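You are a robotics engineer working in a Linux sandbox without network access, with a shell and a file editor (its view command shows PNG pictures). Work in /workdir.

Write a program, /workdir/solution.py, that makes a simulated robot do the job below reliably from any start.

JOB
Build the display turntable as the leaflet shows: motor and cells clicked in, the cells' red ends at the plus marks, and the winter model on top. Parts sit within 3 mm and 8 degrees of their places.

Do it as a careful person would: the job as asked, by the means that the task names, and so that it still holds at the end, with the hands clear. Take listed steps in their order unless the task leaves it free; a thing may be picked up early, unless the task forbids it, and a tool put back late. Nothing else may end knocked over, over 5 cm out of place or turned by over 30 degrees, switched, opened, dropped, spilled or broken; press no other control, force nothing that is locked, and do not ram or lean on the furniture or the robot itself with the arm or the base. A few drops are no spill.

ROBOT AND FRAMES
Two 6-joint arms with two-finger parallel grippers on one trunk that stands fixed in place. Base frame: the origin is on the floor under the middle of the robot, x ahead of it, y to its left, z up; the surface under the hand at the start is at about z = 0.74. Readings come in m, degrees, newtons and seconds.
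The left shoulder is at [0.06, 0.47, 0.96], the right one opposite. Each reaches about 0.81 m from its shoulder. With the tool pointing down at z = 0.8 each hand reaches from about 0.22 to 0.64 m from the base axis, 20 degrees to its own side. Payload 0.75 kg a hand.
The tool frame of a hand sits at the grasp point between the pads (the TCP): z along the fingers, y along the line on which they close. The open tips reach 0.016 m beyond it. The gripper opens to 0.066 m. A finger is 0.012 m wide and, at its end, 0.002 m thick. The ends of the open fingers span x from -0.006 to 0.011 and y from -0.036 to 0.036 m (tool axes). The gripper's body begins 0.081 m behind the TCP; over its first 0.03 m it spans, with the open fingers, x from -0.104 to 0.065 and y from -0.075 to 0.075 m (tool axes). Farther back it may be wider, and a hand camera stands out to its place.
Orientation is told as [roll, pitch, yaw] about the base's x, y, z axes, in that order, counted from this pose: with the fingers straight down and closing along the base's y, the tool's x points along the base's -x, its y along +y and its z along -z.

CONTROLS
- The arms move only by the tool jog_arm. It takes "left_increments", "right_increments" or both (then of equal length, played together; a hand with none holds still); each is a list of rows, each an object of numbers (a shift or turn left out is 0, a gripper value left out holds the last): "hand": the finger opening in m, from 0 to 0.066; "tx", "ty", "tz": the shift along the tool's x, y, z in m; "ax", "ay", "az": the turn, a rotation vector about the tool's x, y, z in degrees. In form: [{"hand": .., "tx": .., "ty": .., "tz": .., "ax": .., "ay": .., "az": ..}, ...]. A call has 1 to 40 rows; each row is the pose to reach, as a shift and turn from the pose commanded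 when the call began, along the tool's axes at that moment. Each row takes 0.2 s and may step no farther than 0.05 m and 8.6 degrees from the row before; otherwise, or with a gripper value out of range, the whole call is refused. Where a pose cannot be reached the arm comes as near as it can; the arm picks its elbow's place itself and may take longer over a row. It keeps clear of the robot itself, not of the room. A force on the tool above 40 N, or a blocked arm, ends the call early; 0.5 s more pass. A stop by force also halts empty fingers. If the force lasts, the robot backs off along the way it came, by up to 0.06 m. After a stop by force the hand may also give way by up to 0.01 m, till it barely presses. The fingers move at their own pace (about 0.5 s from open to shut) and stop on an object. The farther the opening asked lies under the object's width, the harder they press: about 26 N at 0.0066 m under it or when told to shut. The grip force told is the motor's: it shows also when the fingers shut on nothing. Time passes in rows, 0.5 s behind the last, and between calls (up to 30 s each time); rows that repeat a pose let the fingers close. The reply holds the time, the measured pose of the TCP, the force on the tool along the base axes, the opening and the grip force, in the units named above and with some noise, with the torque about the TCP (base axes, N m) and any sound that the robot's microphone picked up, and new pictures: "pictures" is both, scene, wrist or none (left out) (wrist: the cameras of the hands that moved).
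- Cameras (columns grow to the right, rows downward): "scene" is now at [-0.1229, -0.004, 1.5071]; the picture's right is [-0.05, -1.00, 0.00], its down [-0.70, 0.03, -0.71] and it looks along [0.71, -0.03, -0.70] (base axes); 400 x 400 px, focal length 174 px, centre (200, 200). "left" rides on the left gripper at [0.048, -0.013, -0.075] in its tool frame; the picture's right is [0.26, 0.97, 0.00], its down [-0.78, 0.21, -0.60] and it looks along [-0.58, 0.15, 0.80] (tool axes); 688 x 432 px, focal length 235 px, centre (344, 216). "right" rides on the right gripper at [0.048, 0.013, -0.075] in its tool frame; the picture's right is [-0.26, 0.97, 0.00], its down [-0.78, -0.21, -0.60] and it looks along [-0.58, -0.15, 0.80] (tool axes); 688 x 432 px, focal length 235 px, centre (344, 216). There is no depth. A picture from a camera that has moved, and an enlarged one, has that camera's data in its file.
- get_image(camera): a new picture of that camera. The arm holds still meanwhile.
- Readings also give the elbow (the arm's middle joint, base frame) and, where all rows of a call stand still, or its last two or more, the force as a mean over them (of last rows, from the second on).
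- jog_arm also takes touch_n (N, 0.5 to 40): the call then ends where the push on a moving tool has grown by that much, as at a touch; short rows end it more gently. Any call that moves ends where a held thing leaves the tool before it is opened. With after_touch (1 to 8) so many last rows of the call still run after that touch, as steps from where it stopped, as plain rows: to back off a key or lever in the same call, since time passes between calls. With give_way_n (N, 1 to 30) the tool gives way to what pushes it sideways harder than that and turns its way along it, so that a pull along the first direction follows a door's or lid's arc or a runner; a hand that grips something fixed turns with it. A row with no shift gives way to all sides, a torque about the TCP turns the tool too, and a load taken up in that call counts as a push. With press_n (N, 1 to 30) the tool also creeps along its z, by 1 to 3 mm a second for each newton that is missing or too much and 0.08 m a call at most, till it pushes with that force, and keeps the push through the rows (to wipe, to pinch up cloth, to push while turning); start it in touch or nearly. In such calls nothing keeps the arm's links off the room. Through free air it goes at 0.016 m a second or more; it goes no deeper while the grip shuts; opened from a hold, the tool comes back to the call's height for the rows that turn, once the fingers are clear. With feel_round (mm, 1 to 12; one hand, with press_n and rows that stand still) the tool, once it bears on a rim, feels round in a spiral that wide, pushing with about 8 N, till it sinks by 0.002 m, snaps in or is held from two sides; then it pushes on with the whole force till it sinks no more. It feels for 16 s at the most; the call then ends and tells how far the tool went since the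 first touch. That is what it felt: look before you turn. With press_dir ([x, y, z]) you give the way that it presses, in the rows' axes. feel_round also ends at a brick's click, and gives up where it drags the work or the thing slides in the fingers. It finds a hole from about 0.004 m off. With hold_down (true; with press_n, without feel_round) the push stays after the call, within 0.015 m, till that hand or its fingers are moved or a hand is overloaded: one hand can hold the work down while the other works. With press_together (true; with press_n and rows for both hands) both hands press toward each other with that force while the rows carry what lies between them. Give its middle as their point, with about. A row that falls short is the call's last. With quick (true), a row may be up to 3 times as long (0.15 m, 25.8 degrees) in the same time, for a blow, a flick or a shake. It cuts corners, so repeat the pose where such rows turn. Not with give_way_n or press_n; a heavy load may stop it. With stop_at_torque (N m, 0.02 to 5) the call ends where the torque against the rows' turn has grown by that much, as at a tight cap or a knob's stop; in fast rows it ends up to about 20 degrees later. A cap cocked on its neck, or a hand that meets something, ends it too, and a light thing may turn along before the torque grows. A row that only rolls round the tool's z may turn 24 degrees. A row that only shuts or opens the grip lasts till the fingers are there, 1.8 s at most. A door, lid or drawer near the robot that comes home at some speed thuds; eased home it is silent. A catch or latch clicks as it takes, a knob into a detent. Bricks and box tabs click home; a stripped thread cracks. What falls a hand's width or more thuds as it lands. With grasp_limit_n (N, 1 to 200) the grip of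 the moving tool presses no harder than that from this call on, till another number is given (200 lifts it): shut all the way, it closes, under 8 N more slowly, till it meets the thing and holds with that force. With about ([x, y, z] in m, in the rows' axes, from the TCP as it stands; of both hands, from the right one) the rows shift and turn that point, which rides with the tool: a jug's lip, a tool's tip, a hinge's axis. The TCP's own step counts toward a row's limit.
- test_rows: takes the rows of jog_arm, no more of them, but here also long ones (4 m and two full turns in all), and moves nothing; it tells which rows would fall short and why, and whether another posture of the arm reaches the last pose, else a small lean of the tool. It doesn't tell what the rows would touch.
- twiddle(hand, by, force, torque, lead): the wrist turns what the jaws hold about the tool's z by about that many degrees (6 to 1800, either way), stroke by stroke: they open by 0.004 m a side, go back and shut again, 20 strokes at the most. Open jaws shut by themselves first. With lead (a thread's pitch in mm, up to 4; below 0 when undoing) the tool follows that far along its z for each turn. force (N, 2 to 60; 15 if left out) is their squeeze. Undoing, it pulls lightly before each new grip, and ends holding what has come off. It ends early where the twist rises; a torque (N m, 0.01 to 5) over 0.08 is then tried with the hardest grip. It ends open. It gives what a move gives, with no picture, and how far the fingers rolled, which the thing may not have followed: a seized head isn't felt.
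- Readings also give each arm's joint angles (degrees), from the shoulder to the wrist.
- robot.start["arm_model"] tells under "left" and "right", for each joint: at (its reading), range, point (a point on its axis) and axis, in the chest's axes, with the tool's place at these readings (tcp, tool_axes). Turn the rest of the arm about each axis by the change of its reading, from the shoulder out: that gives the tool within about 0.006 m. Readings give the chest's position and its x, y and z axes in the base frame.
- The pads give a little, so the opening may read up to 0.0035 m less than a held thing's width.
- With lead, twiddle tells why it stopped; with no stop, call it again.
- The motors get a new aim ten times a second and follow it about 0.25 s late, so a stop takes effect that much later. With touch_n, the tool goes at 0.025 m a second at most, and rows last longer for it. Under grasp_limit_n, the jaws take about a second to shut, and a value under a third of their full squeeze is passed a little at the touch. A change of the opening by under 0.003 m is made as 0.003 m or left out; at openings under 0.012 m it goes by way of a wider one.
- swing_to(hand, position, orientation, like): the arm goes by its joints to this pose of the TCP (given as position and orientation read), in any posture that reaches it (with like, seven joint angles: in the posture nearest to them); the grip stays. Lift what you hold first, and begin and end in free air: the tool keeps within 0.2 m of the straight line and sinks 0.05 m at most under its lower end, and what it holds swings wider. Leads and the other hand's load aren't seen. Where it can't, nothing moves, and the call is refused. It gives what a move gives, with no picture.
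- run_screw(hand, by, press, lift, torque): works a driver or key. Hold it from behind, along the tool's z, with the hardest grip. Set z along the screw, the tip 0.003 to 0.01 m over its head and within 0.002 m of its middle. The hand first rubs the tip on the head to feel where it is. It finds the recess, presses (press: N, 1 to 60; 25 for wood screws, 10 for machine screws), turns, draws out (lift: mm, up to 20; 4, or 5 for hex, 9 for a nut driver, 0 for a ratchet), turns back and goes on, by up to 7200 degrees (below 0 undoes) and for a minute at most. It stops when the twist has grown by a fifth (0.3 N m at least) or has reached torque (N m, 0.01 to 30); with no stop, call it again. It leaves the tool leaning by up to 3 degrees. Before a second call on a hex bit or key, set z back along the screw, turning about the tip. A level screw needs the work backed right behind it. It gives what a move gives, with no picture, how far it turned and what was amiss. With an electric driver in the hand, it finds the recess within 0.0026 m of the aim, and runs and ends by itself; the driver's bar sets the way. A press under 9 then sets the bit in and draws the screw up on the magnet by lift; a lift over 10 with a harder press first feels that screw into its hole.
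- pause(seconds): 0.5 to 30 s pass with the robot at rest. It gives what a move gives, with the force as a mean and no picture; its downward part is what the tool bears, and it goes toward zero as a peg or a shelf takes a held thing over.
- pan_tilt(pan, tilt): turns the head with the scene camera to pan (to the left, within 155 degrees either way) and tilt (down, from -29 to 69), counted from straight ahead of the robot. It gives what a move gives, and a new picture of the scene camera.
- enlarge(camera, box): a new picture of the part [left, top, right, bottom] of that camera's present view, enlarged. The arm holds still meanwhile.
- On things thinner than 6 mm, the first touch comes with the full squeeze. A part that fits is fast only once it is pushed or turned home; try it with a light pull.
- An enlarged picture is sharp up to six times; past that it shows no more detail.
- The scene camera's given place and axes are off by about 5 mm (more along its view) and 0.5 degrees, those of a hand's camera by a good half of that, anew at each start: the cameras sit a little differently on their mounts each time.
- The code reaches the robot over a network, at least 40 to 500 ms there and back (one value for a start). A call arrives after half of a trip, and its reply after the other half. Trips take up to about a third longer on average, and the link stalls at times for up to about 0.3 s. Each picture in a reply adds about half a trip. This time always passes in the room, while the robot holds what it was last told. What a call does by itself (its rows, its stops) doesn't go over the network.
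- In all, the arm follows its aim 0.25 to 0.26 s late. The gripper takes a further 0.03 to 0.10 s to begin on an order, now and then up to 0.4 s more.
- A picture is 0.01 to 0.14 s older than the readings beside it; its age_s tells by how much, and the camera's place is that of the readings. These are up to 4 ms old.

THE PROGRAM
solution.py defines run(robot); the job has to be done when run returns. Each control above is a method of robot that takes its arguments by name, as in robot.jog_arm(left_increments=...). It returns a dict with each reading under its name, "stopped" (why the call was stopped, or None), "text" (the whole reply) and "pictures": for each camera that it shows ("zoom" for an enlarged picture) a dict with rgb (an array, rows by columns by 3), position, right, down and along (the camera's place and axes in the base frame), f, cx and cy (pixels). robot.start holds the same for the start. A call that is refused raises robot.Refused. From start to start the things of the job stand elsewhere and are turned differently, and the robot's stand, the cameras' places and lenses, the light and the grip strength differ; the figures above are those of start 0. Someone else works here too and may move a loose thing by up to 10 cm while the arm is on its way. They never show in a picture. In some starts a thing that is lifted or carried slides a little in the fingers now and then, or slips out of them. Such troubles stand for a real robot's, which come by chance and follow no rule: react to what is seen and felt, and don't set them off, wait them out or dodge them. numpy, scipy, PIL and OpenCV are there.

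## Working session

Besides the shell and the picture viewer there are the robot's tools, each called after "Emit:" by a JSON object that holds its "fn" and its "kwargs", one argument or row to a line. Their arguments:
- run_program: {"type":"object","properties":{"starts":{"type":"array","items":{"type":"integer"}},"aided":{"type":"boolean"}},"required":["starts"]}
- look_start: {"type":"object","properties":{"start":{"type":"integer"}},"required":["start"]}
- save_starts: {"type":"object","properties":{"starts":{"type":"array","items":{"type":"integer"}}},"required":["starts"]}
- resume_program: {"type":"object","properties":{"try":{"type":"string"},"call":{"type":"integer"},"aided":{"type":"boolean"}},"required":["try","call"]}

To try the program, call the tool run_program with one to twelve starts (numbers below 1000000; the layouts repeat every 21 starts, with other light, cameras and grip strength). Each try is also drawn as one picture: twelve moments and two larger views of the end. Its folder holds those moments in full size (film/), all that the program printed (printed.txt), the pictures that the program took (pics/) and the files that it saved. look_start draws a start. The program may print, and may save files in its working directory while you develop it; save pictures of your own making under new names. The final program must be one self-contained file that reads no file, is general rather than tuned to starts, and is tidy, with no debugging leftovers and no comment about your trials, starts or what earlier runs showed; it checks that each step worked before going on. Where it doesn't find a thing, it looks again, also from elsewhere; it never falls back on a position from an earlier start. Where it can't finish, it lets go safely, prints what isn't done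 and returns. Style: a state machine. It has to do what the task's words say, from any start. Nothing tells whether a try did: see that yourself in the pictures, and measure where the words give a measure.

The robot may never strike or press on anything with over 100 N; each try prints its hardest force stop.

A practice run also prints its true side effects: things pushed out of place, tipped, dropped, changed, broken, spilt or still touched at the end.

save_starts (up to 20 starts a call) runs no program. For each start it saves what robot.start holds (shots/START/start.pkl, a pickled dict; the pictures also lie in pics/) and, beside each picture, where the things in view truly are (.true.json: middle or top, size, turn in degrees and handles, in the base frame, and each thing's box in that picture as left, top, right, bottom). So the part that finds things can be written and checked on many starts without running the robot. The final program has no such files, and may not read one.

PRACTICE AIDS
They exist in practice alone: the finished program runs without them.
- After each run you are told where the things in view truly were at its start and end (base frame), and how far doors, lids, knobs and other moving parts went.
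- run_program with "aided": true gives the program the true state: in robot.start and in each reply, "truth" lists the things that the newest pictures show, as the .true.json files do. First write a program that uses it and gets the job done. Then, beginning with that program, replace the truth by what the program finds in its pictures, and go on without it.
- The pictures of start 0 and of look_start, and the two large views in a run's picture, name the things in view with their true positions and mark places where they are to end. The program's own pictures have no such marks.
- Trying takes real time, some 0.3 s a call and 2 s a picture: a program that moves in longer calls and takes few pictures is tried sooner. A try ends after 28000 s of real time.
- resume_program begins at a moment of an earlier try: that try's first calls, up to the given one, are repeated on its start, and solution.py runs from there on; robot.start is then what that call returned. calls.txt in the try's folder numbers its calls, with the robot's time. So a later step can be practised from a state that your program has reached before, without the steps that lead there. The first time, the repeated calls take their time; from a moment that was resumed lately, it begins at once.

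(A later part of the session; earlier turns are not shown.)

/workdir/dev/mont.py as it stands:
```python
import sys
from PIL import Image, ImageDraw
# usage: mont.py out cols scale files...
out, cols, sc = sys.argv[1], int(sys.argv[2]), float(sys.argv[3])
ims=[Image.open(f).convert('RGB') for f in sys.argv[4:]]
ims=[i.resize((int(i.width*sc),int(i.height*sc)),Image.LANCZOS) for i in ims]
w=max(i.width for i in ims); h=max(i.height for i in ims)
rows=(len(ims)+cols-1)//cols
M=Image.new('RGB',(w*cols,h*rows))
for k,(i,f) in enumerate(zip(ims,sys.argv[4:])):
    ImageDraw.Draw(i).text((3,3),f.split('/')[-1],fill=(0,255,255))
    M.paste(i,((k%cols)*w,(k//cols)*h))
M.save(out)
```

View /tmp/m.png

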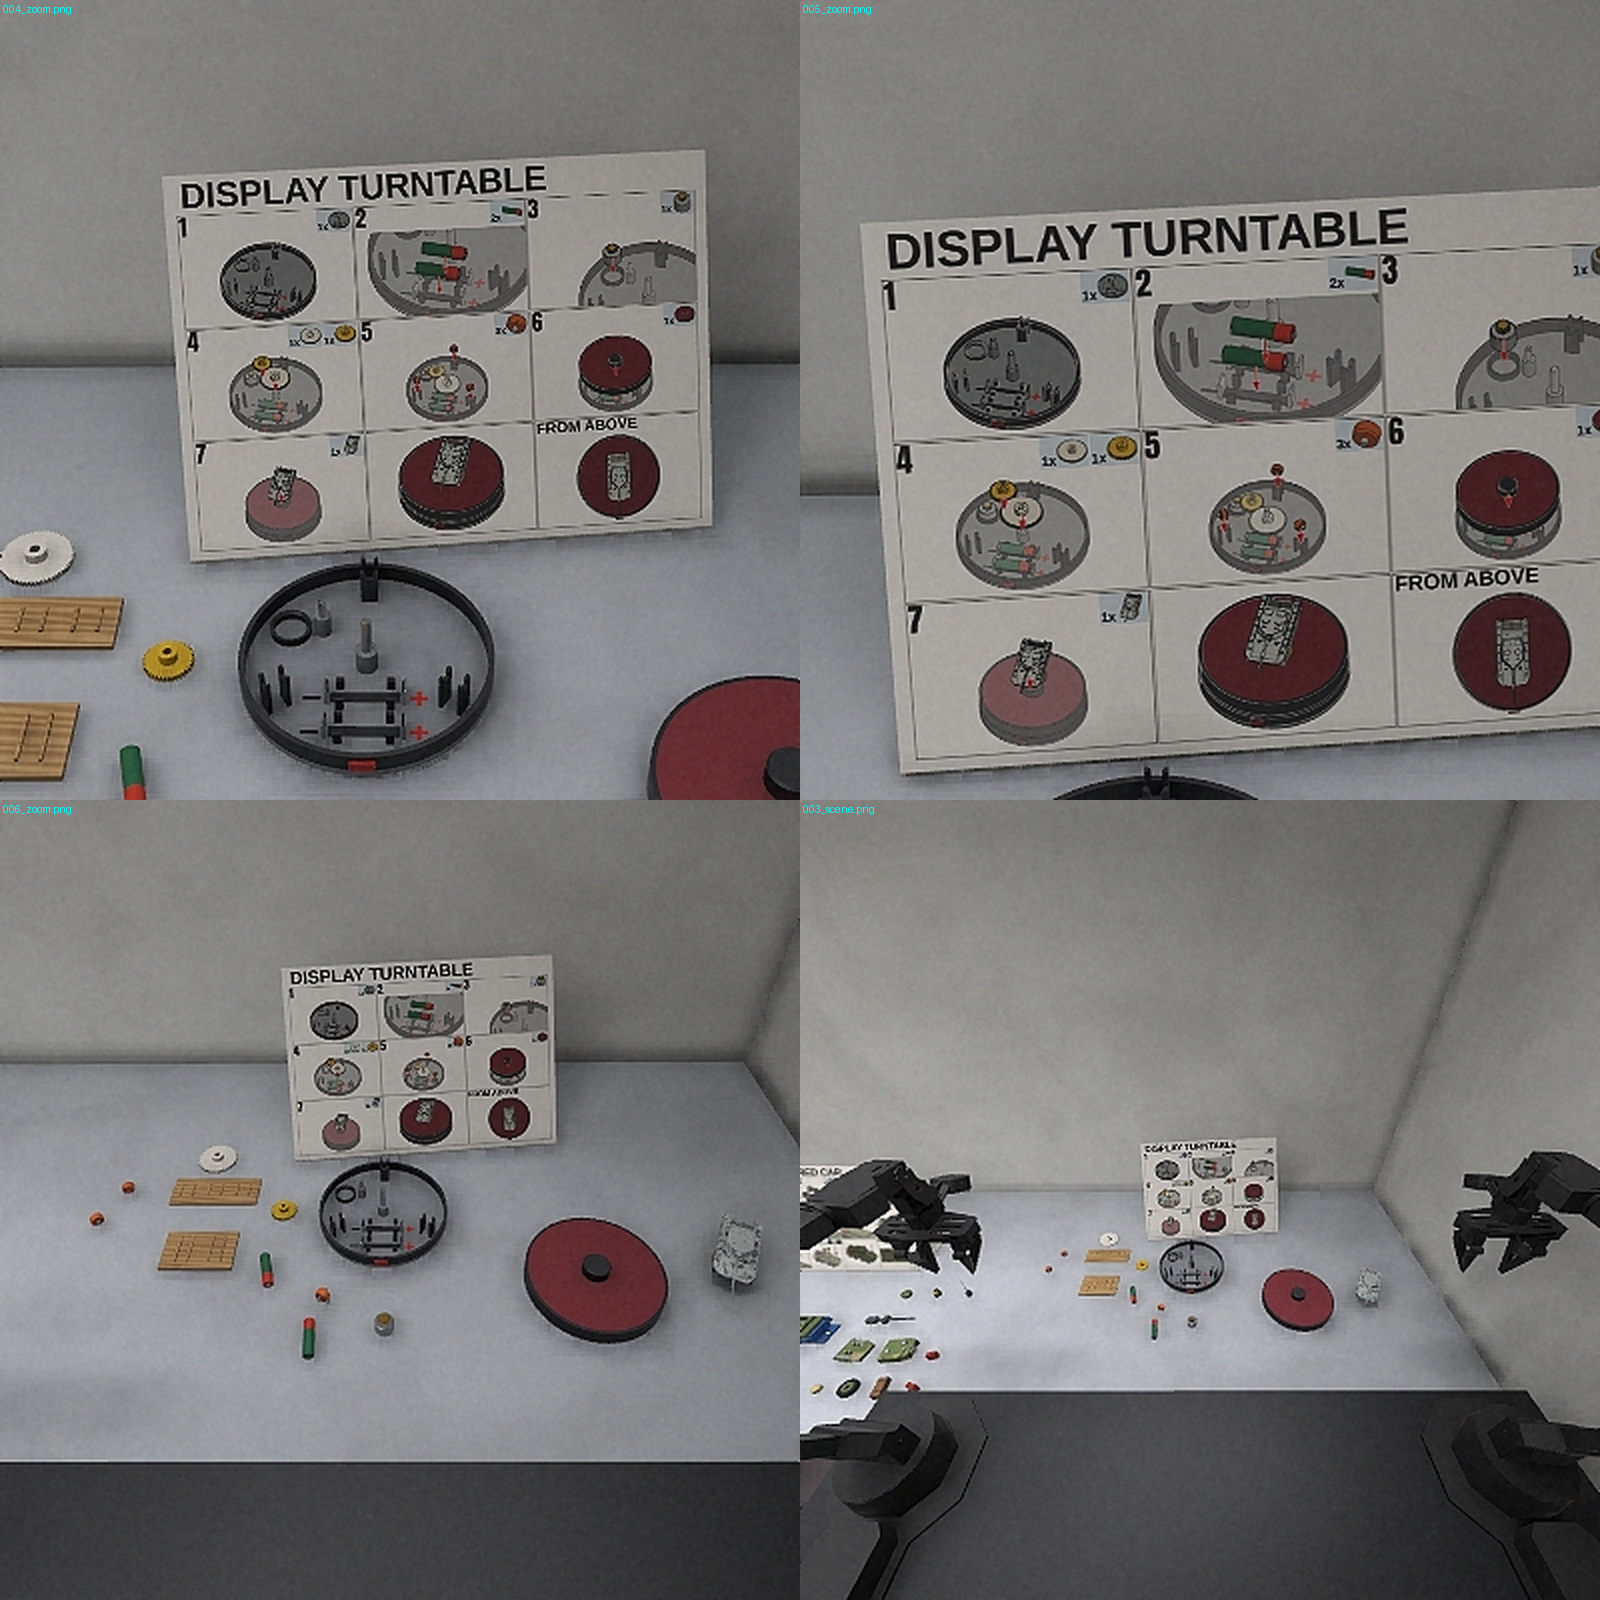

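```bash
cd /workdir; cat > dev/lib0.py <<'EOF'
import numpy as np, pickle
from scipy.spatial.transform import Rotation as Rot
R0 = np.diag([-1., 1., -1.])
def rpy2R(o): return Rot.from_euler('xyz', o, degrees=True).as_matrix() @ R0
def R2rpy(R): return Rot.from_matrix(R @ R0.T).as_euler('xyz', degrees=True)
def rv(v): return Rot.from_rotvec(v).as_matrix()
def vr(R): return Rot.from_matrix(R).as_rotvec()
def unit(v): v=np.asarray(v,float); return v/np.linalg.norm(v)
SH={'left':np.array([.06,.47,.96]),'right':np.array([.06,-.47,.96])}
def tool(hand,p,yaw,tilt):
    d=np.asarray(p,float)[:2]-SH[hand][:2]; d=d/np.linalg.norm(d)
    return rv(np.radians(tilt)*np.array([d[1],-d[0],0]))@rpy2R([0,0,yaw])
def radial(hand,p):
    d=np.asarray(p,float)[:2]-SH[hand][:2]; return np.degrees(np.arctan2(d[1],d[0]))
class Bot:
    def __init__(s,robot):
        s.r=robot; s.last=robot.start; s.log=[]
    def pose(s,h): return np.array(s.last[h+'_position']), rpy2R(s.last[h+'_orientation'])
    def call(s,name,**k):
        r=getattr(s.r,name)(**k)
        if 'left_position' in r: s.last=r
        s.log.append((name,k,{a:b for a,b in r.items()}))
        return r
    def rows(s,h,p,R,hand=None,step=0.035,astep=7.,hold=0):
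        p0,R0_=s.pose(h)
        dp=R0_.T@(np.asarray(p)-p0); dr=np.degrees(vr(R0_.T@R))
        n=int(max(1,np.ceil(np.linalg.norm(dp)/step),np.ceil(np.linalg.norm(dr)/astep)))
        rows=[]
        for i in list(range(1,n+1))+[n]*hold:
            t=i/n
            row=dict(zip(('tx','ty','tz','ax','ay','az'),map(float,np.r_[dp*t,dr*t])))
            if hand is not None: row['hand']=hand
            rows.append(row)
        return rows
    def move(s,h,p,R,hand=None,step=0.035,astep=7.,hold=0,**k):
        r=s.call('jog_arm',**{h+'_increments':s.rows(h,p,R,hand,step,astep,hold)},**k)
        p1,R1=s.pose(h)
        print('move',h,np.round(p,4),'err mm',np.round((p1-p)*1e3,1),'deg',np.round(np.degrees(vr(R1@R.T)),1),'F',r[h+'_contact_force'],'gap',r[h+'_finger_gap'],r['stopped'])
        return r
    def zoom_at(s,cam,pic,P,z):
        d=np.asarray(P)-pic['position']
        u=pic['cx']+pic['f']*d@pic['right']/(d@pic['along']); v=pic['cy']+pic['f']*d@pic['down']/(d@pic['along'])
        H,W=pic['rgb'].shape[:2]; w,h=W/z,H/z
        u=np.clip(u,w/2,W-w/2); v=np.clip(v,h/2,H-h/2)
        return s.call('enlarge',camera=cam,box=[float(u-w/2),float(v-h/2),float(u+w/2),float(v+h/2)])
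    def save(s,name='log.pkl'):
        pickle.dump(s.log,open(name,'wb'))
EOF
cat > dev/e1.py <<'EOF'
def run(robot):
    b=Bot(robot)
    b.call('swing_to',hand='right', position=[0.3,-0.5,1.05], orientation=[0,0,0])
    h='left'
    p=[0.50,0.05,1.02]
    b.move(h,p,rpy2R([0,-45,-25]))
    r=b.call('get_image',camera=h); pic=r['pictures'][h]
    print(r.get('truth'))
    C=np.array([0.77,-0.07,0.873])
    for dy in (0.13,0,-0.13):
        for dz in (0.07,-0.01,-0.09):
            b.zoom_at(h,pic,C+[dz*0.72,dy,dz],5.5)
    # base from two sides
    p=[0.52,0.07,0.88]
    b.move(h,p,tool(h,p,-40,38))
    r=b.call('get_image',camera=h); pic=r['pictures'][h]
    b.zoom_at(h,pic,[0.557,0.032,0.75],1.6)
    for P in ([0.52,0.032,0.75],[0.585,0.075,0.75],[0.557,0.032,0.77],[0.52,0.097,0.76],[0.52,-0.03,0.76],[0.63,0.03,0.76]):
        b.zoom_at(h,pic,P,4)
    # parts
    for P in ([0.377,0.027,0.752],[0.42,0.108,0.749],[0.36,0.119,0.747],[0.569,0.177,0.746],[0.676,0.297,0.746],[0.548,0.443,0.749]):
        P=np.array(P)
        d=unit((P-SH[h])*[1,1,0])
        p=P+[0,0,0.06]
        b.move(h,p,tool(h,p,radial(h,p),25))
        r=b.call('get_image',camera=h); pic=r['pictures'][h]
        b.zoom_at(h,pic,P,4)
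    b.save()
EOF
cat dev/lib0.py dev/e1.py > solution.py
```

```text
(no output)
```

Emit:
{"fn": "run_program", "kwargs": {
  "starts": [0],
  "aided": true
}}

```text
start 0: the program ran to its end; ended at 18 s after 39 calls; force stops 0; side effects: none; picture: runs/004_start0/film.png
truly, at the start (base frame, m): turntable base middle [0.557, 0.032, 0.768], turned -91.0 degrees; small gear middle [0.569, 0.177, 0.746], turned 102.0 degrees; large gear middle [0.676, 0.297, 0.746], turned -86.0 degrees; orange roller middle [0.42, 0.108, 0.749], turned 151.0 degrees; turntable platter middle [0.447, -0.248, 0.758], turned 16.0 degrees; mounted winter model middle [0.46, -0.432, 0.766], turned -118.0 degrees; small motor middle [0.377, 0.027, 0.752], turned -135.0 degrees; green cell middle [0.459, 0.186, 0.747], turned -166.0 degrees; green cell middle [0.36, 0.119, 0.747], turned 4.0 degrees; cell rest middle [0.496, 0.285, 0.745], turned -90.0 degrees; roller rest middle [0.606, 0.285, 0.744], turned -90.0 degrees
truly, at the end (base frame, m): turntable base middle [0.557, 0.032, 0.768], turned -91.0 degrees; large gear middle [0.676, 0.297, 0.746], turned -86.0 degrees; orange roller middle [0.548, 0.443, 0.749], turned -146.0 degrees; orange roller middle [0.609, 0.417, 0.749], turned -160.0 degrees; turntable platter middle [0.447, -0.248, 0.758], turned 16.0 degrees; mounted winter model middle [0.46, -0.432, 0.766], turned -118.0 degrees; cell rest middle [0.496, 0.285, 0.745], turned -90.0 degrees; roller rest middle [0.606, 0.285, 0.744], turned -90.0 degrees; turret shell middle [0.306, 0.708, 0.752], turned -84.0 degrees; model gun middle [0.388, 0.787, 0.746], turned -87.0 degrees; model tool chest middle [0.221, 0.69, 0.748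], turned -80.0 degrees
move left [0.5  0.05 1.02] err mm [-1.3  2.5 -2.1] deg [0.5 0.9 0.3] F [-3.6, 4.5, -1.7] gap 0.066 None
[{'name': 'turntable base', 'centre': [0.557, 0.032, 0.768], 'size': [0.184, 0.186, 0.056], 'yaw': -91.0, 'tilt': 0, 'foot_top_z': [0.74, 0.796]}, {'name': 'large gear', 'centre': [0.676, 0.297, 0.746], 'size': [0.056, 0.056, 0.013], 'yaw': -86.0, 'tilt': 0, 'foot_top_z': [0.74, 0.753]}, {'name': 'orange roller', 'centre': [0.42, 0.108, 0.749], 'size': [0.019, 0.018, 0.018], 'yaw': 151.0, 'tilt': 0, 'foot_top_z': [0.74, 0.758]}, {'name': 'turntable platter', 'centre': [0.447, -0.248, 0.758], 'size': [0.182, 0.182, 0.037], 'yaw': 16.0, 'tilt': 0, 'foot_top_z': [0.74, 0.777]}, {'name': 'mounted winter model', 'centre': [0.46, -0.432, 0.766], 'size': [0.05, 0.134, 0.052], 'yaw': -118.0, 'tilt': 0, 'foot_top_z': [0.74, 0.792]}, {'name': 'small motor', 'centre': [0.377, 0.027, 0.752], 'size': [0.024, 0.024, 0.024], 'yaw': -135.0, 'tilt': 0, 'foot_top_z': [0.74, 0.764]}, {'name': 'green cell', 'centre': [0.459, 0.186, 0.747], 'size': [0.05, 0.014, 0.014], 'yaw': -166.0, 'tilt': 0, 'foot_top_z': [0.74, 0.754]}, {'name': 'green cell', 'centre': [0.36, 0.119, 0.747], 'size': [0.05, 0.014, 0.014], 'yaw': 4.0, 'tilt': 0, 'foot_top_z': [0.74, 0.754]}, {'name': 'turntable leaflet', 'centre': [0.785, -0.027, 0.873], 'size': [0.42, 0.193, 0.265], 'yaw': -85.0, 'tilt': 0, 'foot_top_z': [0.74, 1.005]}, {'name': 'cell rest', 'centre': [0.496, 0.285, 0.745], 'size': [0.1, 0.064, 0.01], 'yaw': -90.0, 'tilt': 0, 'foot_top_z': [0.74, 0.749]}, {'name': 'roller rest', 'centre': [0.606, 0.285, 0.744], 'size': [0.13, 0.05, 0.009], 'yaw': -90.0, 'tilt': 0, 'foot_top_z': [0.74, 0.749]}]
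move left [0.52 0.07 0.88] err mm [ 5.  -7.4  9.1] deg [-0.8 -1.2 -0.2] F [0.0, -0.7, 0.9] gap 0.066 None
move left [0.377 0.027 0.812] err mm [2.1 1.1 1.5] deg [-0.7 -0.5 -0.1] F [0.4, -1.5, 0.4] gap 0.066 None
move left [0.42  0.108 0.809] err mm [ -5.1   4.3 -15. ] deg [1.4 1.4 0.1] F [4.1, -5.1, -3.9] gap 0.066 None
move left [0.36  0.119 0.807] err mm [ 1.8 -1.7  1.3] deg [ 0.2 -0.2 -0.2] F [3.8, -4.2, -1.8] gap 0.066 None
move left [0.569 0.177 0.806] err mm [-5.9  0.2  9.8] deg [-1.  -0.2 -0. ] F [-4.7, 3.2, 0.9] gap 0.066 None
move left [0.676 0.297 0.806] err mm [ 1.   0.4 -4.3] deg [-0.1  0.3  0.1] F [-7.2, 3.0, 0.7] gap 0.066 None
move left [0.548 0.443 0.809] err mm [ 3.5 -2.8 -8.5] deg [-0.1  0.9  0.1] F [5.1, 0.2, -2.2] gap 0.066 None
```

```bash
cd /workdir/runs/004_start0; ls . pics | grep -v json | tr '\n' ' '; python3 ../../dev/mont.py /tmp/m.png 3 0.85 pics/00[4-9]_zoom.png pics/01[0-2]_zoom.png;  python3 ../../dev/mont.py /tmp/m2.png 2 1 pics/014_left.png pics/01[5-9]_zoom.png pics/02[01]_zoom.png
```

```text
.: calls.txt film film.png log.pkl pics printed.txt solution.py  pics: 000_left.png 000_right.png 000_scene.png 003_left.png 004_zoom.png 005_zoom.png 006_zoom.png 007_zoom.png 008_zoom.png 009_zoom.png 010_zoom.png 011_zoom.png 013_zoom.png 015_left.png 016_zoom.png 017_zoom.png 018_zoom.png 019_zoom.png 020_zoom.png 021_zoom.png 022_zoom.png 024_left.png 025_zoom.png 028_left.png 029_zoom.png 031_left.png 032_zoom.png 034_left.png 035_zoom.png 038_left.png 039_zoom.png 041_left.png 042_zoom.png Traceback (most recent call last):
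  File "/workdir/runs/004_start0/../../dev/mont.py", line 5, in <module>
    ims=[Image.open(f).convert('RGB') for f in sys.argv[4:]]
         ~~~~~~~~~~^^^
    fp = builtins.open(filename, "rb")
FileNotFoundError: [Errno 2] No such file or directory: 'pics/014_left.png'
```

View /tmp/m.png

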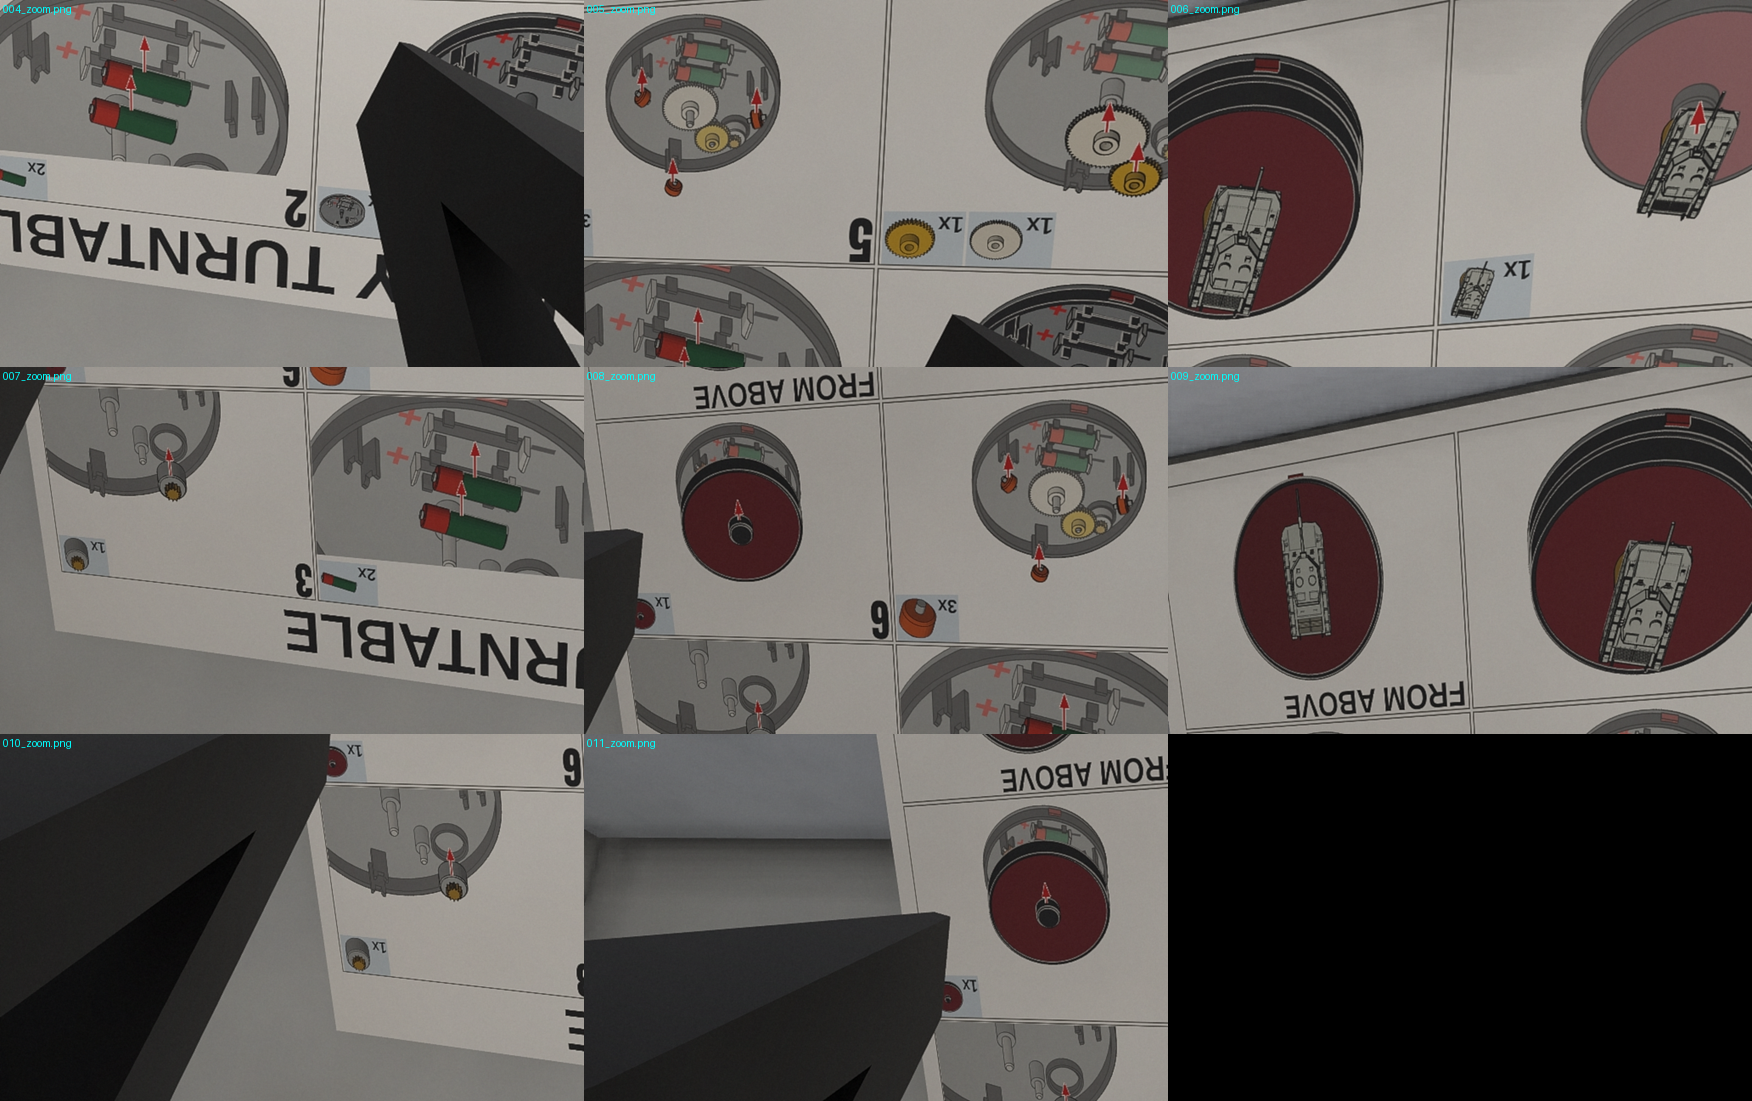

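View /tmp/m2.png

```text
The path /tmp/m2.png does not exist. Please provide a valid path.
```

```bash
cd /workdir/runs/004_start0; python3 ../../dev/mont.py /tmp/m2.png 2 1 pics/015_left.png pics/01[6-9]_zoom.png pics/02[012]_zoom.png; python3 ../../dev/mont.py /tmp/m.png 2 1 pics/024_left.png pics/02[59]_zoom.png pics/03[259]_zoom.png pics/042_zoom.png pics/041_left.png
```

```text
(no output)
```

View /tmp/m2.png

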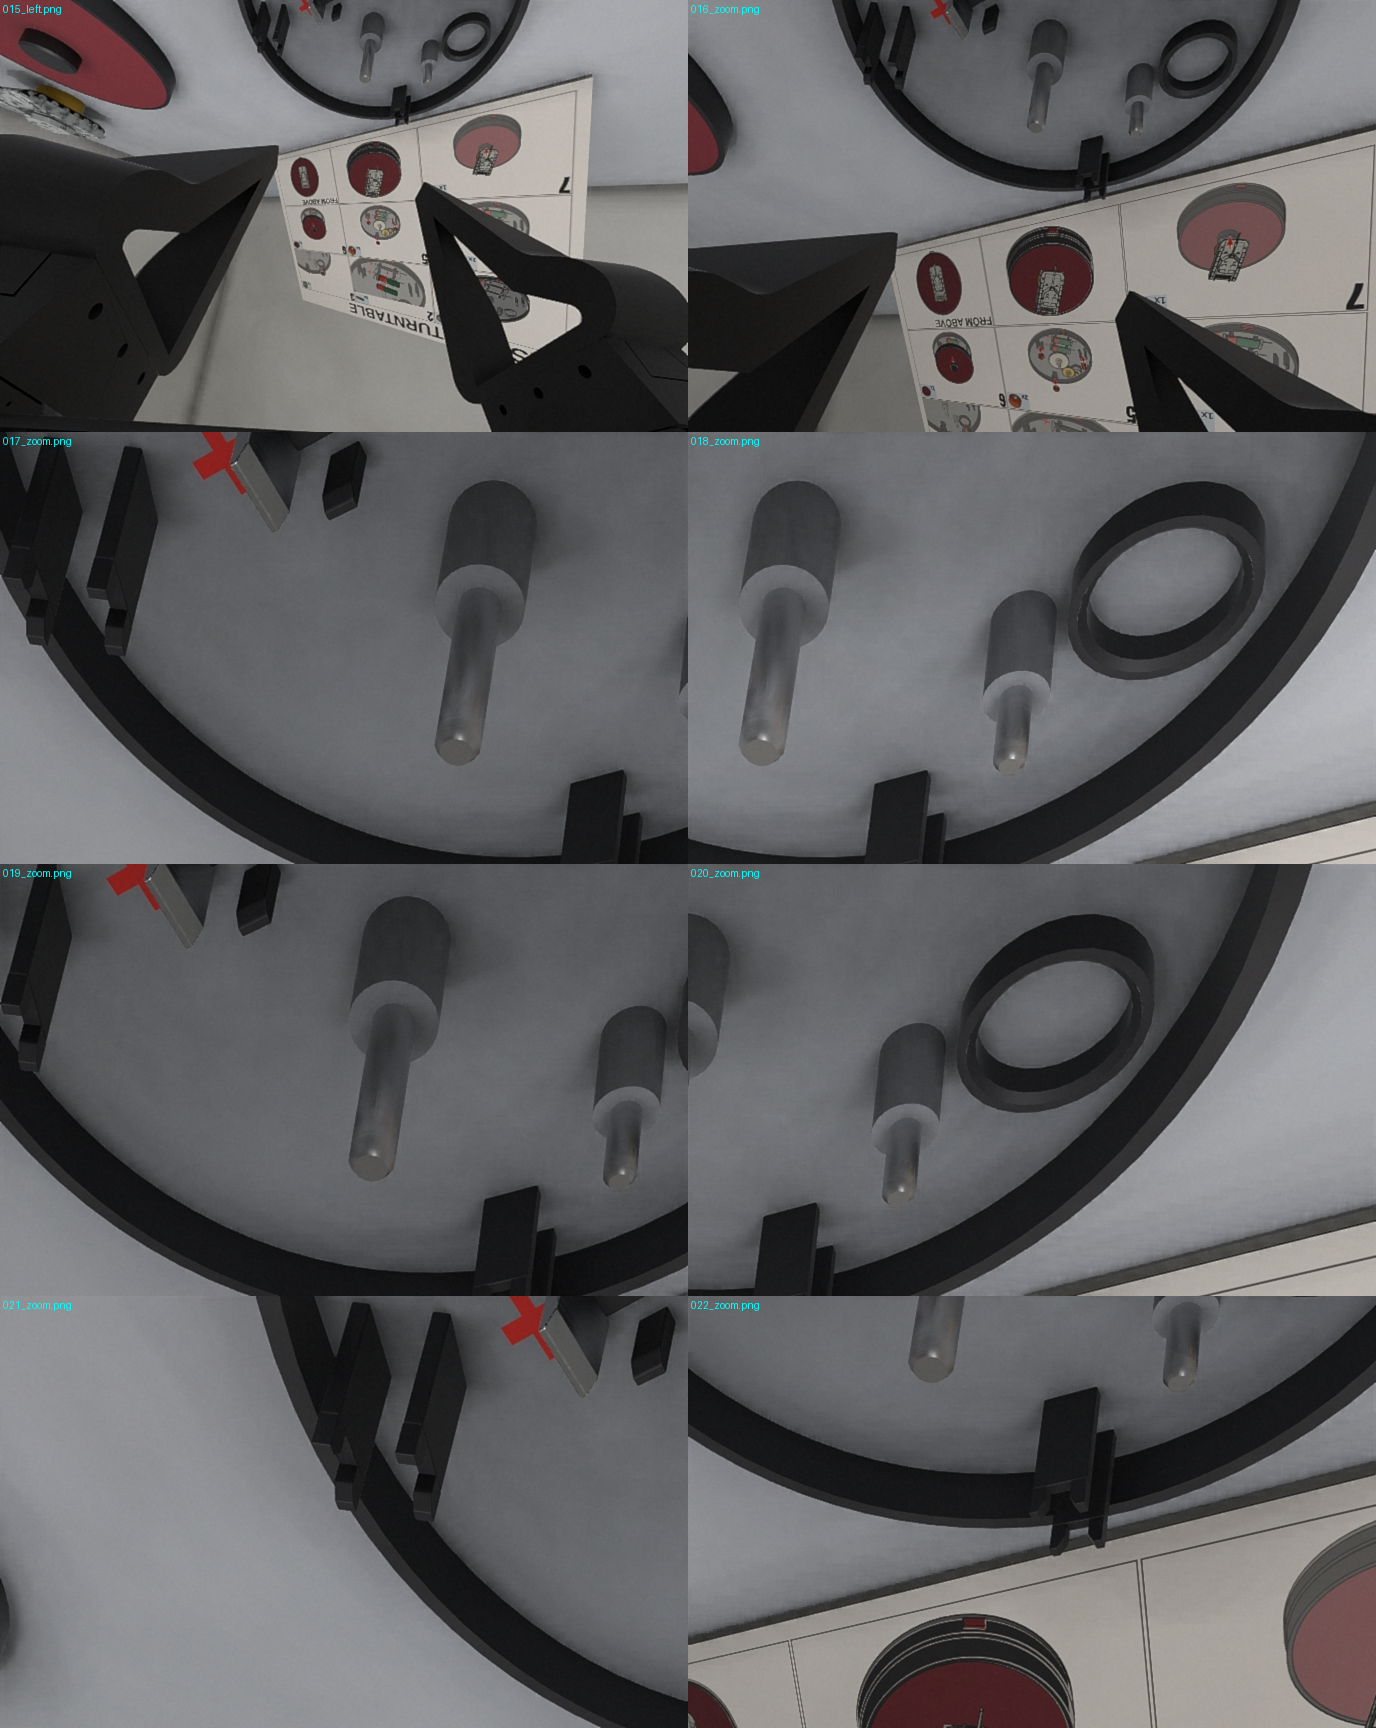

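View /tmp/m.png

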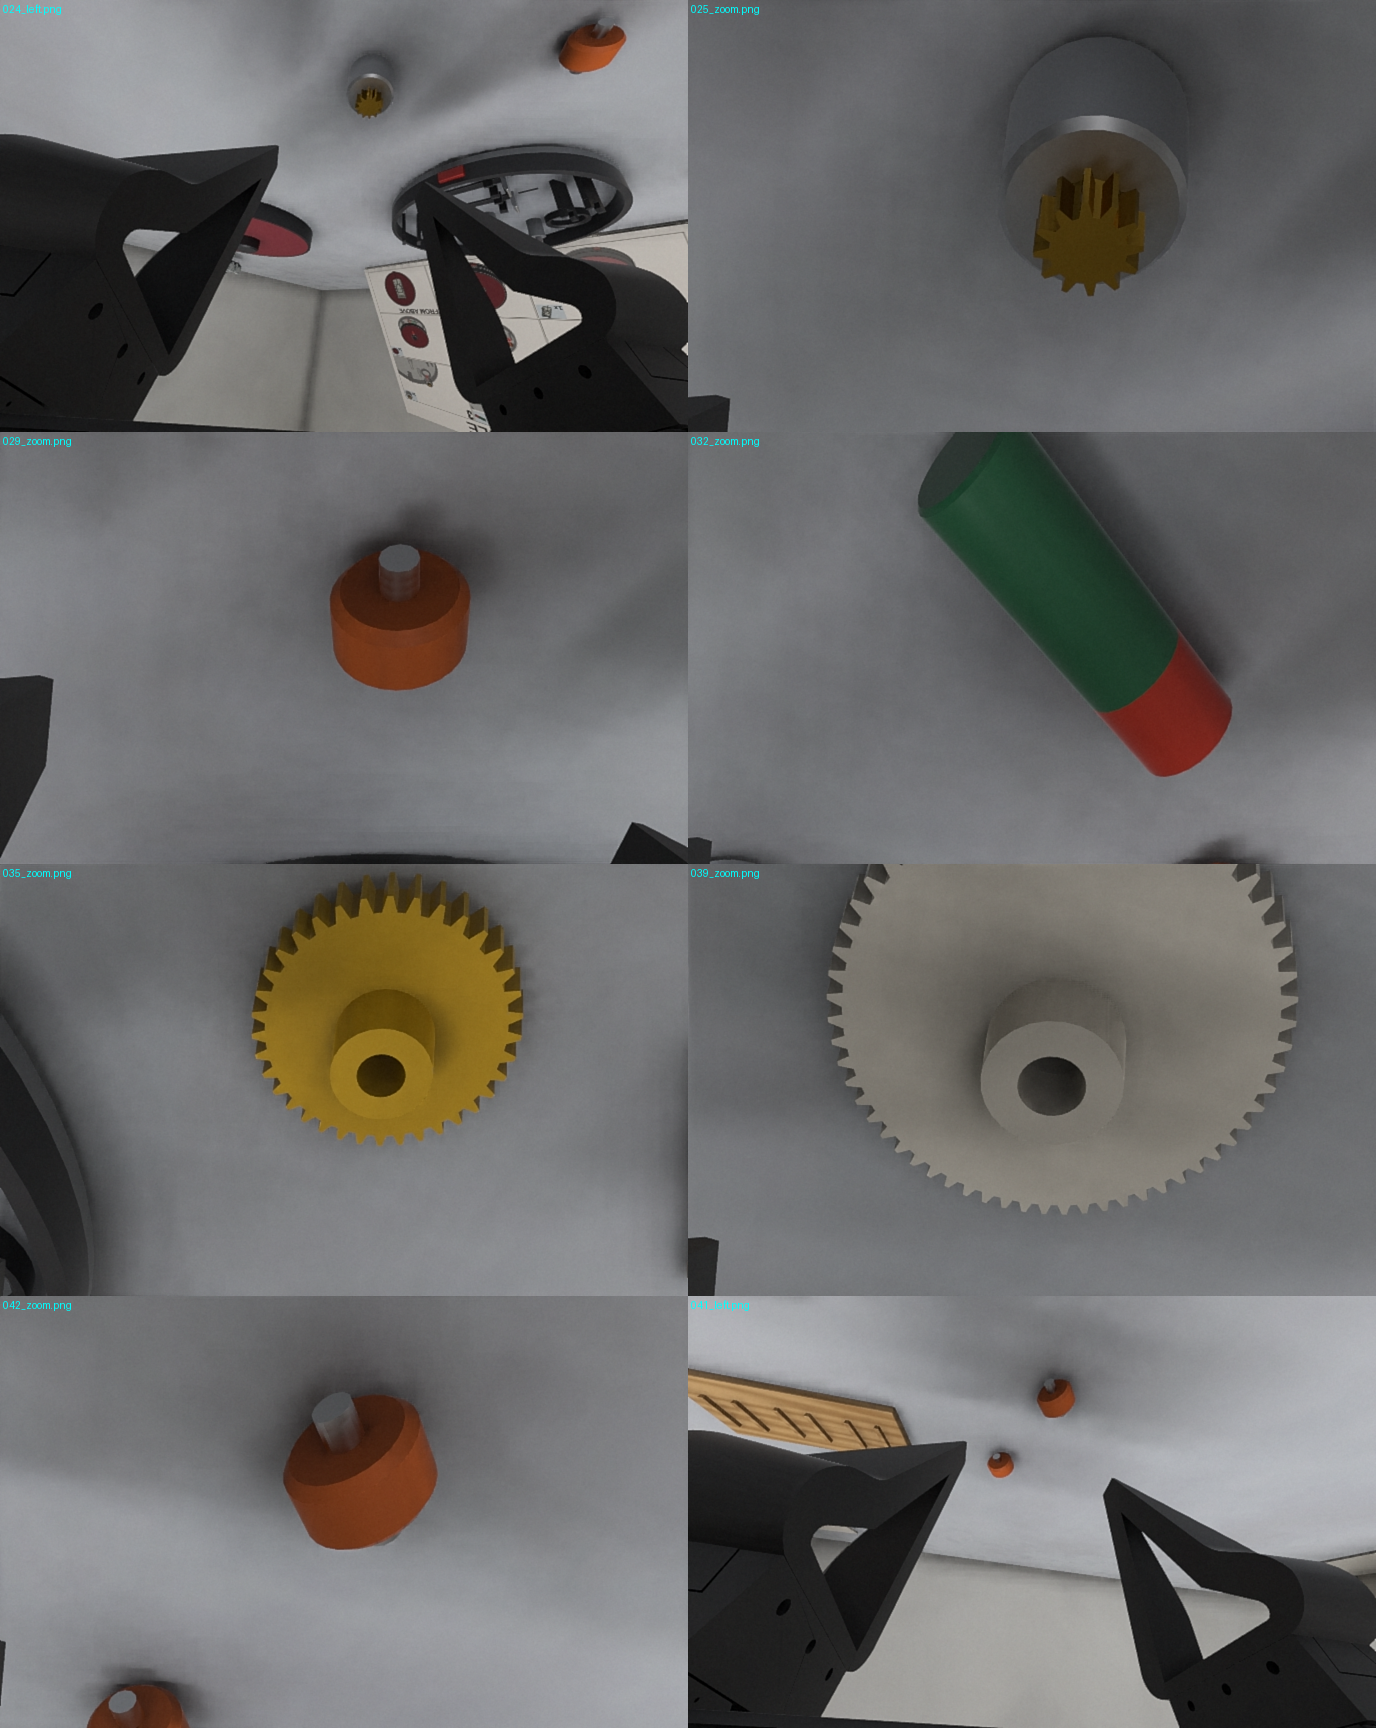

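```bash
cd /workdir; cat > dev/lib0.py <<'EOF'
import numpy as np, pickle
from scipy.spatial.transform import Rotation as Rot
R0 = np.diag([-1., 1., -1.])
def rpy2R(o): return Rot.from_euler('xyz', o, degrees=True).as_matrix() @ R0
def R2rpy(R): return Rot.from_matrix(R @ R0.T).as_euler('xyz', degrees=True)
def rv(v): return Rot.from_rotvec(v).as_matrix()
def vr(R): return Rot.from_matrix(R).as_rotvec()
def unit(v): v=np.asarray(v,float); return v/np.linalg.norm(v)
SH={'left':np.array([.06,.47,.96]),'right':np.array([.06,-.47,.96])}
def tool(hand,p,yaw,tilt):
    d=np.asarray(p,float)[:2]-SH[hand][:2]; d=d/np.linalg.norm(d)
    return rv(np.radians(tilt)*np.array([d[1],-d[0],0]))@rpy2R([0,0,yaw])
def radial(hand,p):
    d=np.asarray(p,float)[:2]-SH[hand][:2]; return np.degrees(np.arctan2(d[1],d[0]))
class Bot:
    def __init__(s,robot):
        s.r=robot; s.last=robot.start; s.log=[]
        s.cmd={h:s.pose(h) for h in SH}
    def pose(s,h): return np.array(s.last[h+'_position']), rpy2R(s.last[h+'_orientation'])
    def call(s,name,**k):
        r=getattr(s.r,name)(**k)
        if 'left_position' in r: s.last=r
        s.log.append((name,k,{a:b for a,b in r.items()},dict(s.cmd)))
        return r
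    def swing(s,h,p,R):
        s.cmd[h]=(np.array(p,float),R)
        return s.call('swing_to',hand=h,position=list(map(float,p)),orientation=list(map(float,R2rpy(R))))
    def rows(s,h,p,R,hand=None,step=0.035,astep=7.,hold=0):
        p0,R0_=s.cmd[h]
        dp=R0_.T@(np.asarray(p)-p0); dr=np.degrees(vr(R0_.T@R))
        n=int(max(1,np.ceil(np.linalg.norm(dp)/step),np.ceil(np.linalg.norm(dr)/astep)))
        rows=[]
        for i in list(range(1,n+1))+[n]*hold:
            t=i/n
            row=dict(zip(('tx','ty','tz','ax','ay','az'),map(float,np.r_[dp*t,dr*t])))
            if hand is not None: row['hand']=hand
            rows.append(row)
        return rows
    def move(s,h,p,R,hand=None,step=0.035,astep=7.,hold=0,quiet=False,**k):
        rows=s.rows(h,p,R,hand,step,astep,hold)
        s.cmd[h]=(np.array(p,float),R)
        r=s.call('jog_arm',**{h+'_increments':rows},**k)
        p1,R1=s.pose(h)
        if not quiet: print('move',h,np.round(p,4),'err mm',np.round((p1-p)*1e3,1),'deg',np.round(np.degrees(vr(R1@R.T)),1),'F',r[h+'_contact_force'],'gap',r[h+'_finger_gap'],r['stopped'])
        return r
    def zoom_at(s,cam,pic,P,z):
        d=np.asarray(P)-pic['position']
        u=pic['cx']+pic['f']*d@pic['right']/(d@pic['along']); v=pic['cy']+pic['f']*d@pic['down']/(d@pic['along'])
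        H,W=pic['rgb'].shape[:2]; w,h=W/z,H/z
        u=np.clip(u,w/2,W-w/2); v=np.clip(v,h/2,H-h/2)
        return s.call('enlarge',camera=cam,box=[float(u-w/2),float(v-h/2),float(u+w/2),float(v+h/2)])
    def save(s,name='log.pkl'):
        pickle.dump(s.log,open(name,'wb'))
EOF
cat > dev/e2.py <<'EOF'
def run(robot):
    b=Bot(robot)
    b.swing('right',[0.3,-0.5,1.05],rpy2R([0,0,0]))
    h='left'
    p=np.array([0.40,0.15,0.90]); R=rpy2R([0,0,-40])
    b.swing(h,p,R)
    p=np.array([0.40,0.15,0.83])
    b.move(h,p,R)
    for t in (0.5,1,2,4):
        r=b.call('pause',seconds=t); print('pause',t,np.round((b.pose(h)[0]-p)*1e3,1),r[h+'_contact_force'])
    for ax in range(3):
        for d in [1,2,3,4,5,6,8,10,8,6,4,2,0,-2,-4,-6,-8,-10,-5,0]:
            q=p.copy(); q[ax]+=d*1e-3
            r=b.move(h,q,R,quiet=True)
            print(ax,d,np.round((b.pose(h)[0]-p)*1e3,1),np.round(np.degrees(vr(b.pose(h)[1]@R.T)),1),r[h+'_joint angles'],r[h+'_contact_force'],r['time_s'])
    for t in (0.5,1,2,4,8):
        r=b.call('pause',seconds=t); print('pause',t,np.round((b.pose(h)[0]-p)*1e3,1),r[h+'_contact_force'])
    # orbit the base
    C=np.array([0.388,-0.035,0.75])
    for yaw in (-170,-125,-80,-35,10,55,100):
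        d=np.array([np.cos(np.radians(yaw)),np.sin(np.radians(yaw)),0])
        p=C+[0,0,0.115]+d*0.012
        R=tool(h,p,yaw,14)
        b.move(h,p,R,hold=2)
        r=b.call('get_image',camera=h); pic=r['pictures'][h]
        for box in ([170,0,400,144],[344,0,574,144],[230,100,460,244]):
            b.call('enlarge',camera=h,box=box)
    b.save()
EOF
cat dev/lib0.py dev/e2.py > solution.py
```

```text
(no output)
```

Emit:
{"fn": "run_program", "kwargs": {
  "starts": [11],
  "aided": true
}}

```text
start 11: the program ran to its end; ended at 108 s after 107 calls; force stops 0; side effects: none; picture: runs/005_start11/film.png
truly, at the start (base frame, m): turntable base middle [0.388, -0.035, 0.768], turned -178.0 degrees; small gear middle [0.565, 0.391, 0.746], turned -43.0 degrees; large gear middle [0.603, 0.113, 0.746], turned -93.0 degrees; orange roller middle [0.724, 0.268, 0.749], turned -85.0 degrees; orange roller middle [0.52, 0.075, 0.749], turned -148.0 degrees; orange roller middle [0.629, 0.035, 0.749], turned 85.0 degrees; turntable platter middle [0.481, -0.272, 0.758], turned 8.0 degrees; mounted winter model middle [0.532, -0.466, 0.766], turned 38.0 degrees; small motor middle [0.493, 0.179, 0.752], turned -148.0 degrees; green cell middle [0.412, 0.345, 0.747], turned -144.0 degrees; green cell middle [0.347, 0.184, 0.747], turned -21.0 degrees; cell rest middle [0.496, 0.285, 0.745], turned -90.0 degrees; roller rest middle [0.606, 0.285, 0.744], turned -90.0 degrees
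truly, at the end (base frame, m): turntable base middle [0.388, -0.035, 0.768], turned -178.0 degrees; large gear middle [0.603, 0.113, 0.746], turned -93.0 degrees; orange roller middle [0.629, 0.035, 0.749], turned 85.0 degrees; turntable platter middle [0.481, -0.272, 0.758], turned 8.0 degrees; mounted winter model middle [0.532, -0.466, 0.766], turned 38.0 degrees; green cell middle [0.412, 0.345, 0.747], turned -144.0 degrees; green cell middle [0.347, 0.184, 0.747], turned -21.0 degrees; cell rest middle [0.496, 0.285, 0.745], turned -90.0 degrees; turntable leaflet middle [0.791, -0.061, 0.873], turned -90.0 degrees
 0.1] [43.3, 33.3, 0.0, 88.8, 0.1, 60.0, 3.3] [2.6, -2.6, -3.3] 53.2
2 8 [ -4.6   3.7 -10.3] [1.4 1.7 0.1] [43.3, 33.2, 0.0, 88.8, 0.1, 60.2, 3.3] [1.3, -2.5, -2.4] 54.1
2 10 [-4.9  3.8 -8. ] [1.4 1.7 0.1] [43.3, 33.0, 0.0, 88.7, 0.1, 60.5, 3.3] [1.6, -1.6, -3.7] 54.9
2 8 [-4.8  3.8 -7.8] [1.4 1.7 0.1] [43.3, 32.9, 0.0, 88.7, 0.1, 60.5, 3.3] [2.9, -2.0, -2.2] 55.7
2 6 [-4.4  3.4 -7.6] [1.3 1.5 0.1] [43.3, 32.9, 0.0, 88.7, 0.1, 60.4, 3.3] [2.1, -2.6, -1.4] 56.5
2 4 [-3.9  3.2 -7.6] [1.2 1.4 0.1] [43.3, 32.9, 0.0, 88.7, 0.1, 60.2, 3.3] [-0.3, -1.3, -1.1] 57.4
2 2 [-3.1  2.3 -7.4] [1.  1.1 0.1] [43.3, 32.9, 0.0, 88.7, 0.1, 59.9, 3.3] [1.0, -1.1, 0.2] 58.2
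2 0 [-2.3  1.6 -7.7] [0.8 0.9 0.1] [43.3, 32.9, 0.0, 88.8, 0.1, 59.6, 3.3] [1.8, -1.9, -0.2] 59.0
2 -2 [-1.6  1.1 -7.8] [0.6 0.7 0.1] [43.3, 32.9, 0.0, 88.8, 0.1, 59.2, 3.3] [1.7, -1.8, 0.5] 59.8
2 -4 [-1.3  0.8 -8.3] [0.4 0.5 0.1] [43.3, 32.9, 0.0, 88.9, 0.1, 58.9, 3.3] [0.7, -1.5, 2.0] 60.7
2 -6 [-1.   0.2 -9.1] [0.2 0.4 0.1] [43.3, 32.9, 0.0, 89.0, 0.1, 58.6, 3.3] [1.2, -0.9, 1.1] 61.5
2 -8 [ -1.1   0.5 -10.8] [0.4 0.5 0.1] [43.3, 33.2, 0.0, 89.0, 0.1, 58.4, 3.3] [-0.3, 0.0, 1.0] 62.4
2 -10 [ -0.7   0.4 -12.5] [0.3 0.4 0.1] [43.3, 33.3, 0.0, 89.1, 0.1, 58.1, 3.3] [0.9, -1.0, 2.5] 63.2
2 -5 [ -1.7   1.2 -12.7] [0.5 0.6 0.1] [43.3, 33.3, 0.0, 89.1, 0.1, 58.4, 3.3] [-0.3, 0.3, 0.7] 64.0
2 0 [ -3.3   2.6 -12.6] [0.9 1.1 0.1] [43.3, 33.3, 0.0, 89.1, 0.1, 59.0, 3.3] [-0.8, -1.0, -1.5] 64.9
pause 0.5 [ -3.3   2.5 -12.5] [1.2, -0.9, -0.8]
pause 1 [ -3.3   2.5 -12.3] [1.1, -0.3, -1.3]
pause 2 [ -3.2   2.6 -12. ] [0.3, -1.3, -0.7]
pause 4 [ -3.2   2.6 -11.6] [1.3, -0.7, -1.9]
pause 8 [ -2.9   2.6 -11. ] [0.9, -1.5, -0.5]
move left [ 0.3762 -0.0371  0.865 ] err mm [-0.3  4.2 -9.4] deg [1.2 0.6 0.4] F [-4.1, 5.7, 0.0] gap 0.066 None
move left [ 0.3811 -0.0448  0.865 ] err mm [ 0.2  2.9 -9.3] deg [1.  0.5 0. ] F [-4.3, 6.8, 0.8] gap 0.066 None
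move left [ 0.3901 -0.0468  0.865 ] err mm [-2.4  1.9 -9.4] deg [ 1.   0.4 -0.3] F [-4.6, 5.3, 0.9] gap 0.066 None
move left [ 0.3978 -0.0419  0.865 ] err mm [-2.6  2.3 -9.4] deg [ 1.1  0.6 -0.2] F [-4.0, 6.8, -0.5] gap 0.066 None
move left [ 0.3998 -0.0329  0.865 ] err mm [ -3.6   3.5 -25. ] deg [ 2.2  1.4 -0.4] F [5.4, -8.8, -1.2] gap 0.066 None
move left [ 0.3949 -0.0252  0.865 ] err mm [ -3.8   3.7 -25.2] deg [ 2.1  1.6 -0.2] F [0.3, -1.0, -1.6] gap 0.066 None
move left [ 0.3859 -0.0232  0.865 ] err mm [ -0.8   4.3 -23.9] deg [2.1 1.5 0.1] F [2.9, -5.2, -2.2] gap 0.066 None
```

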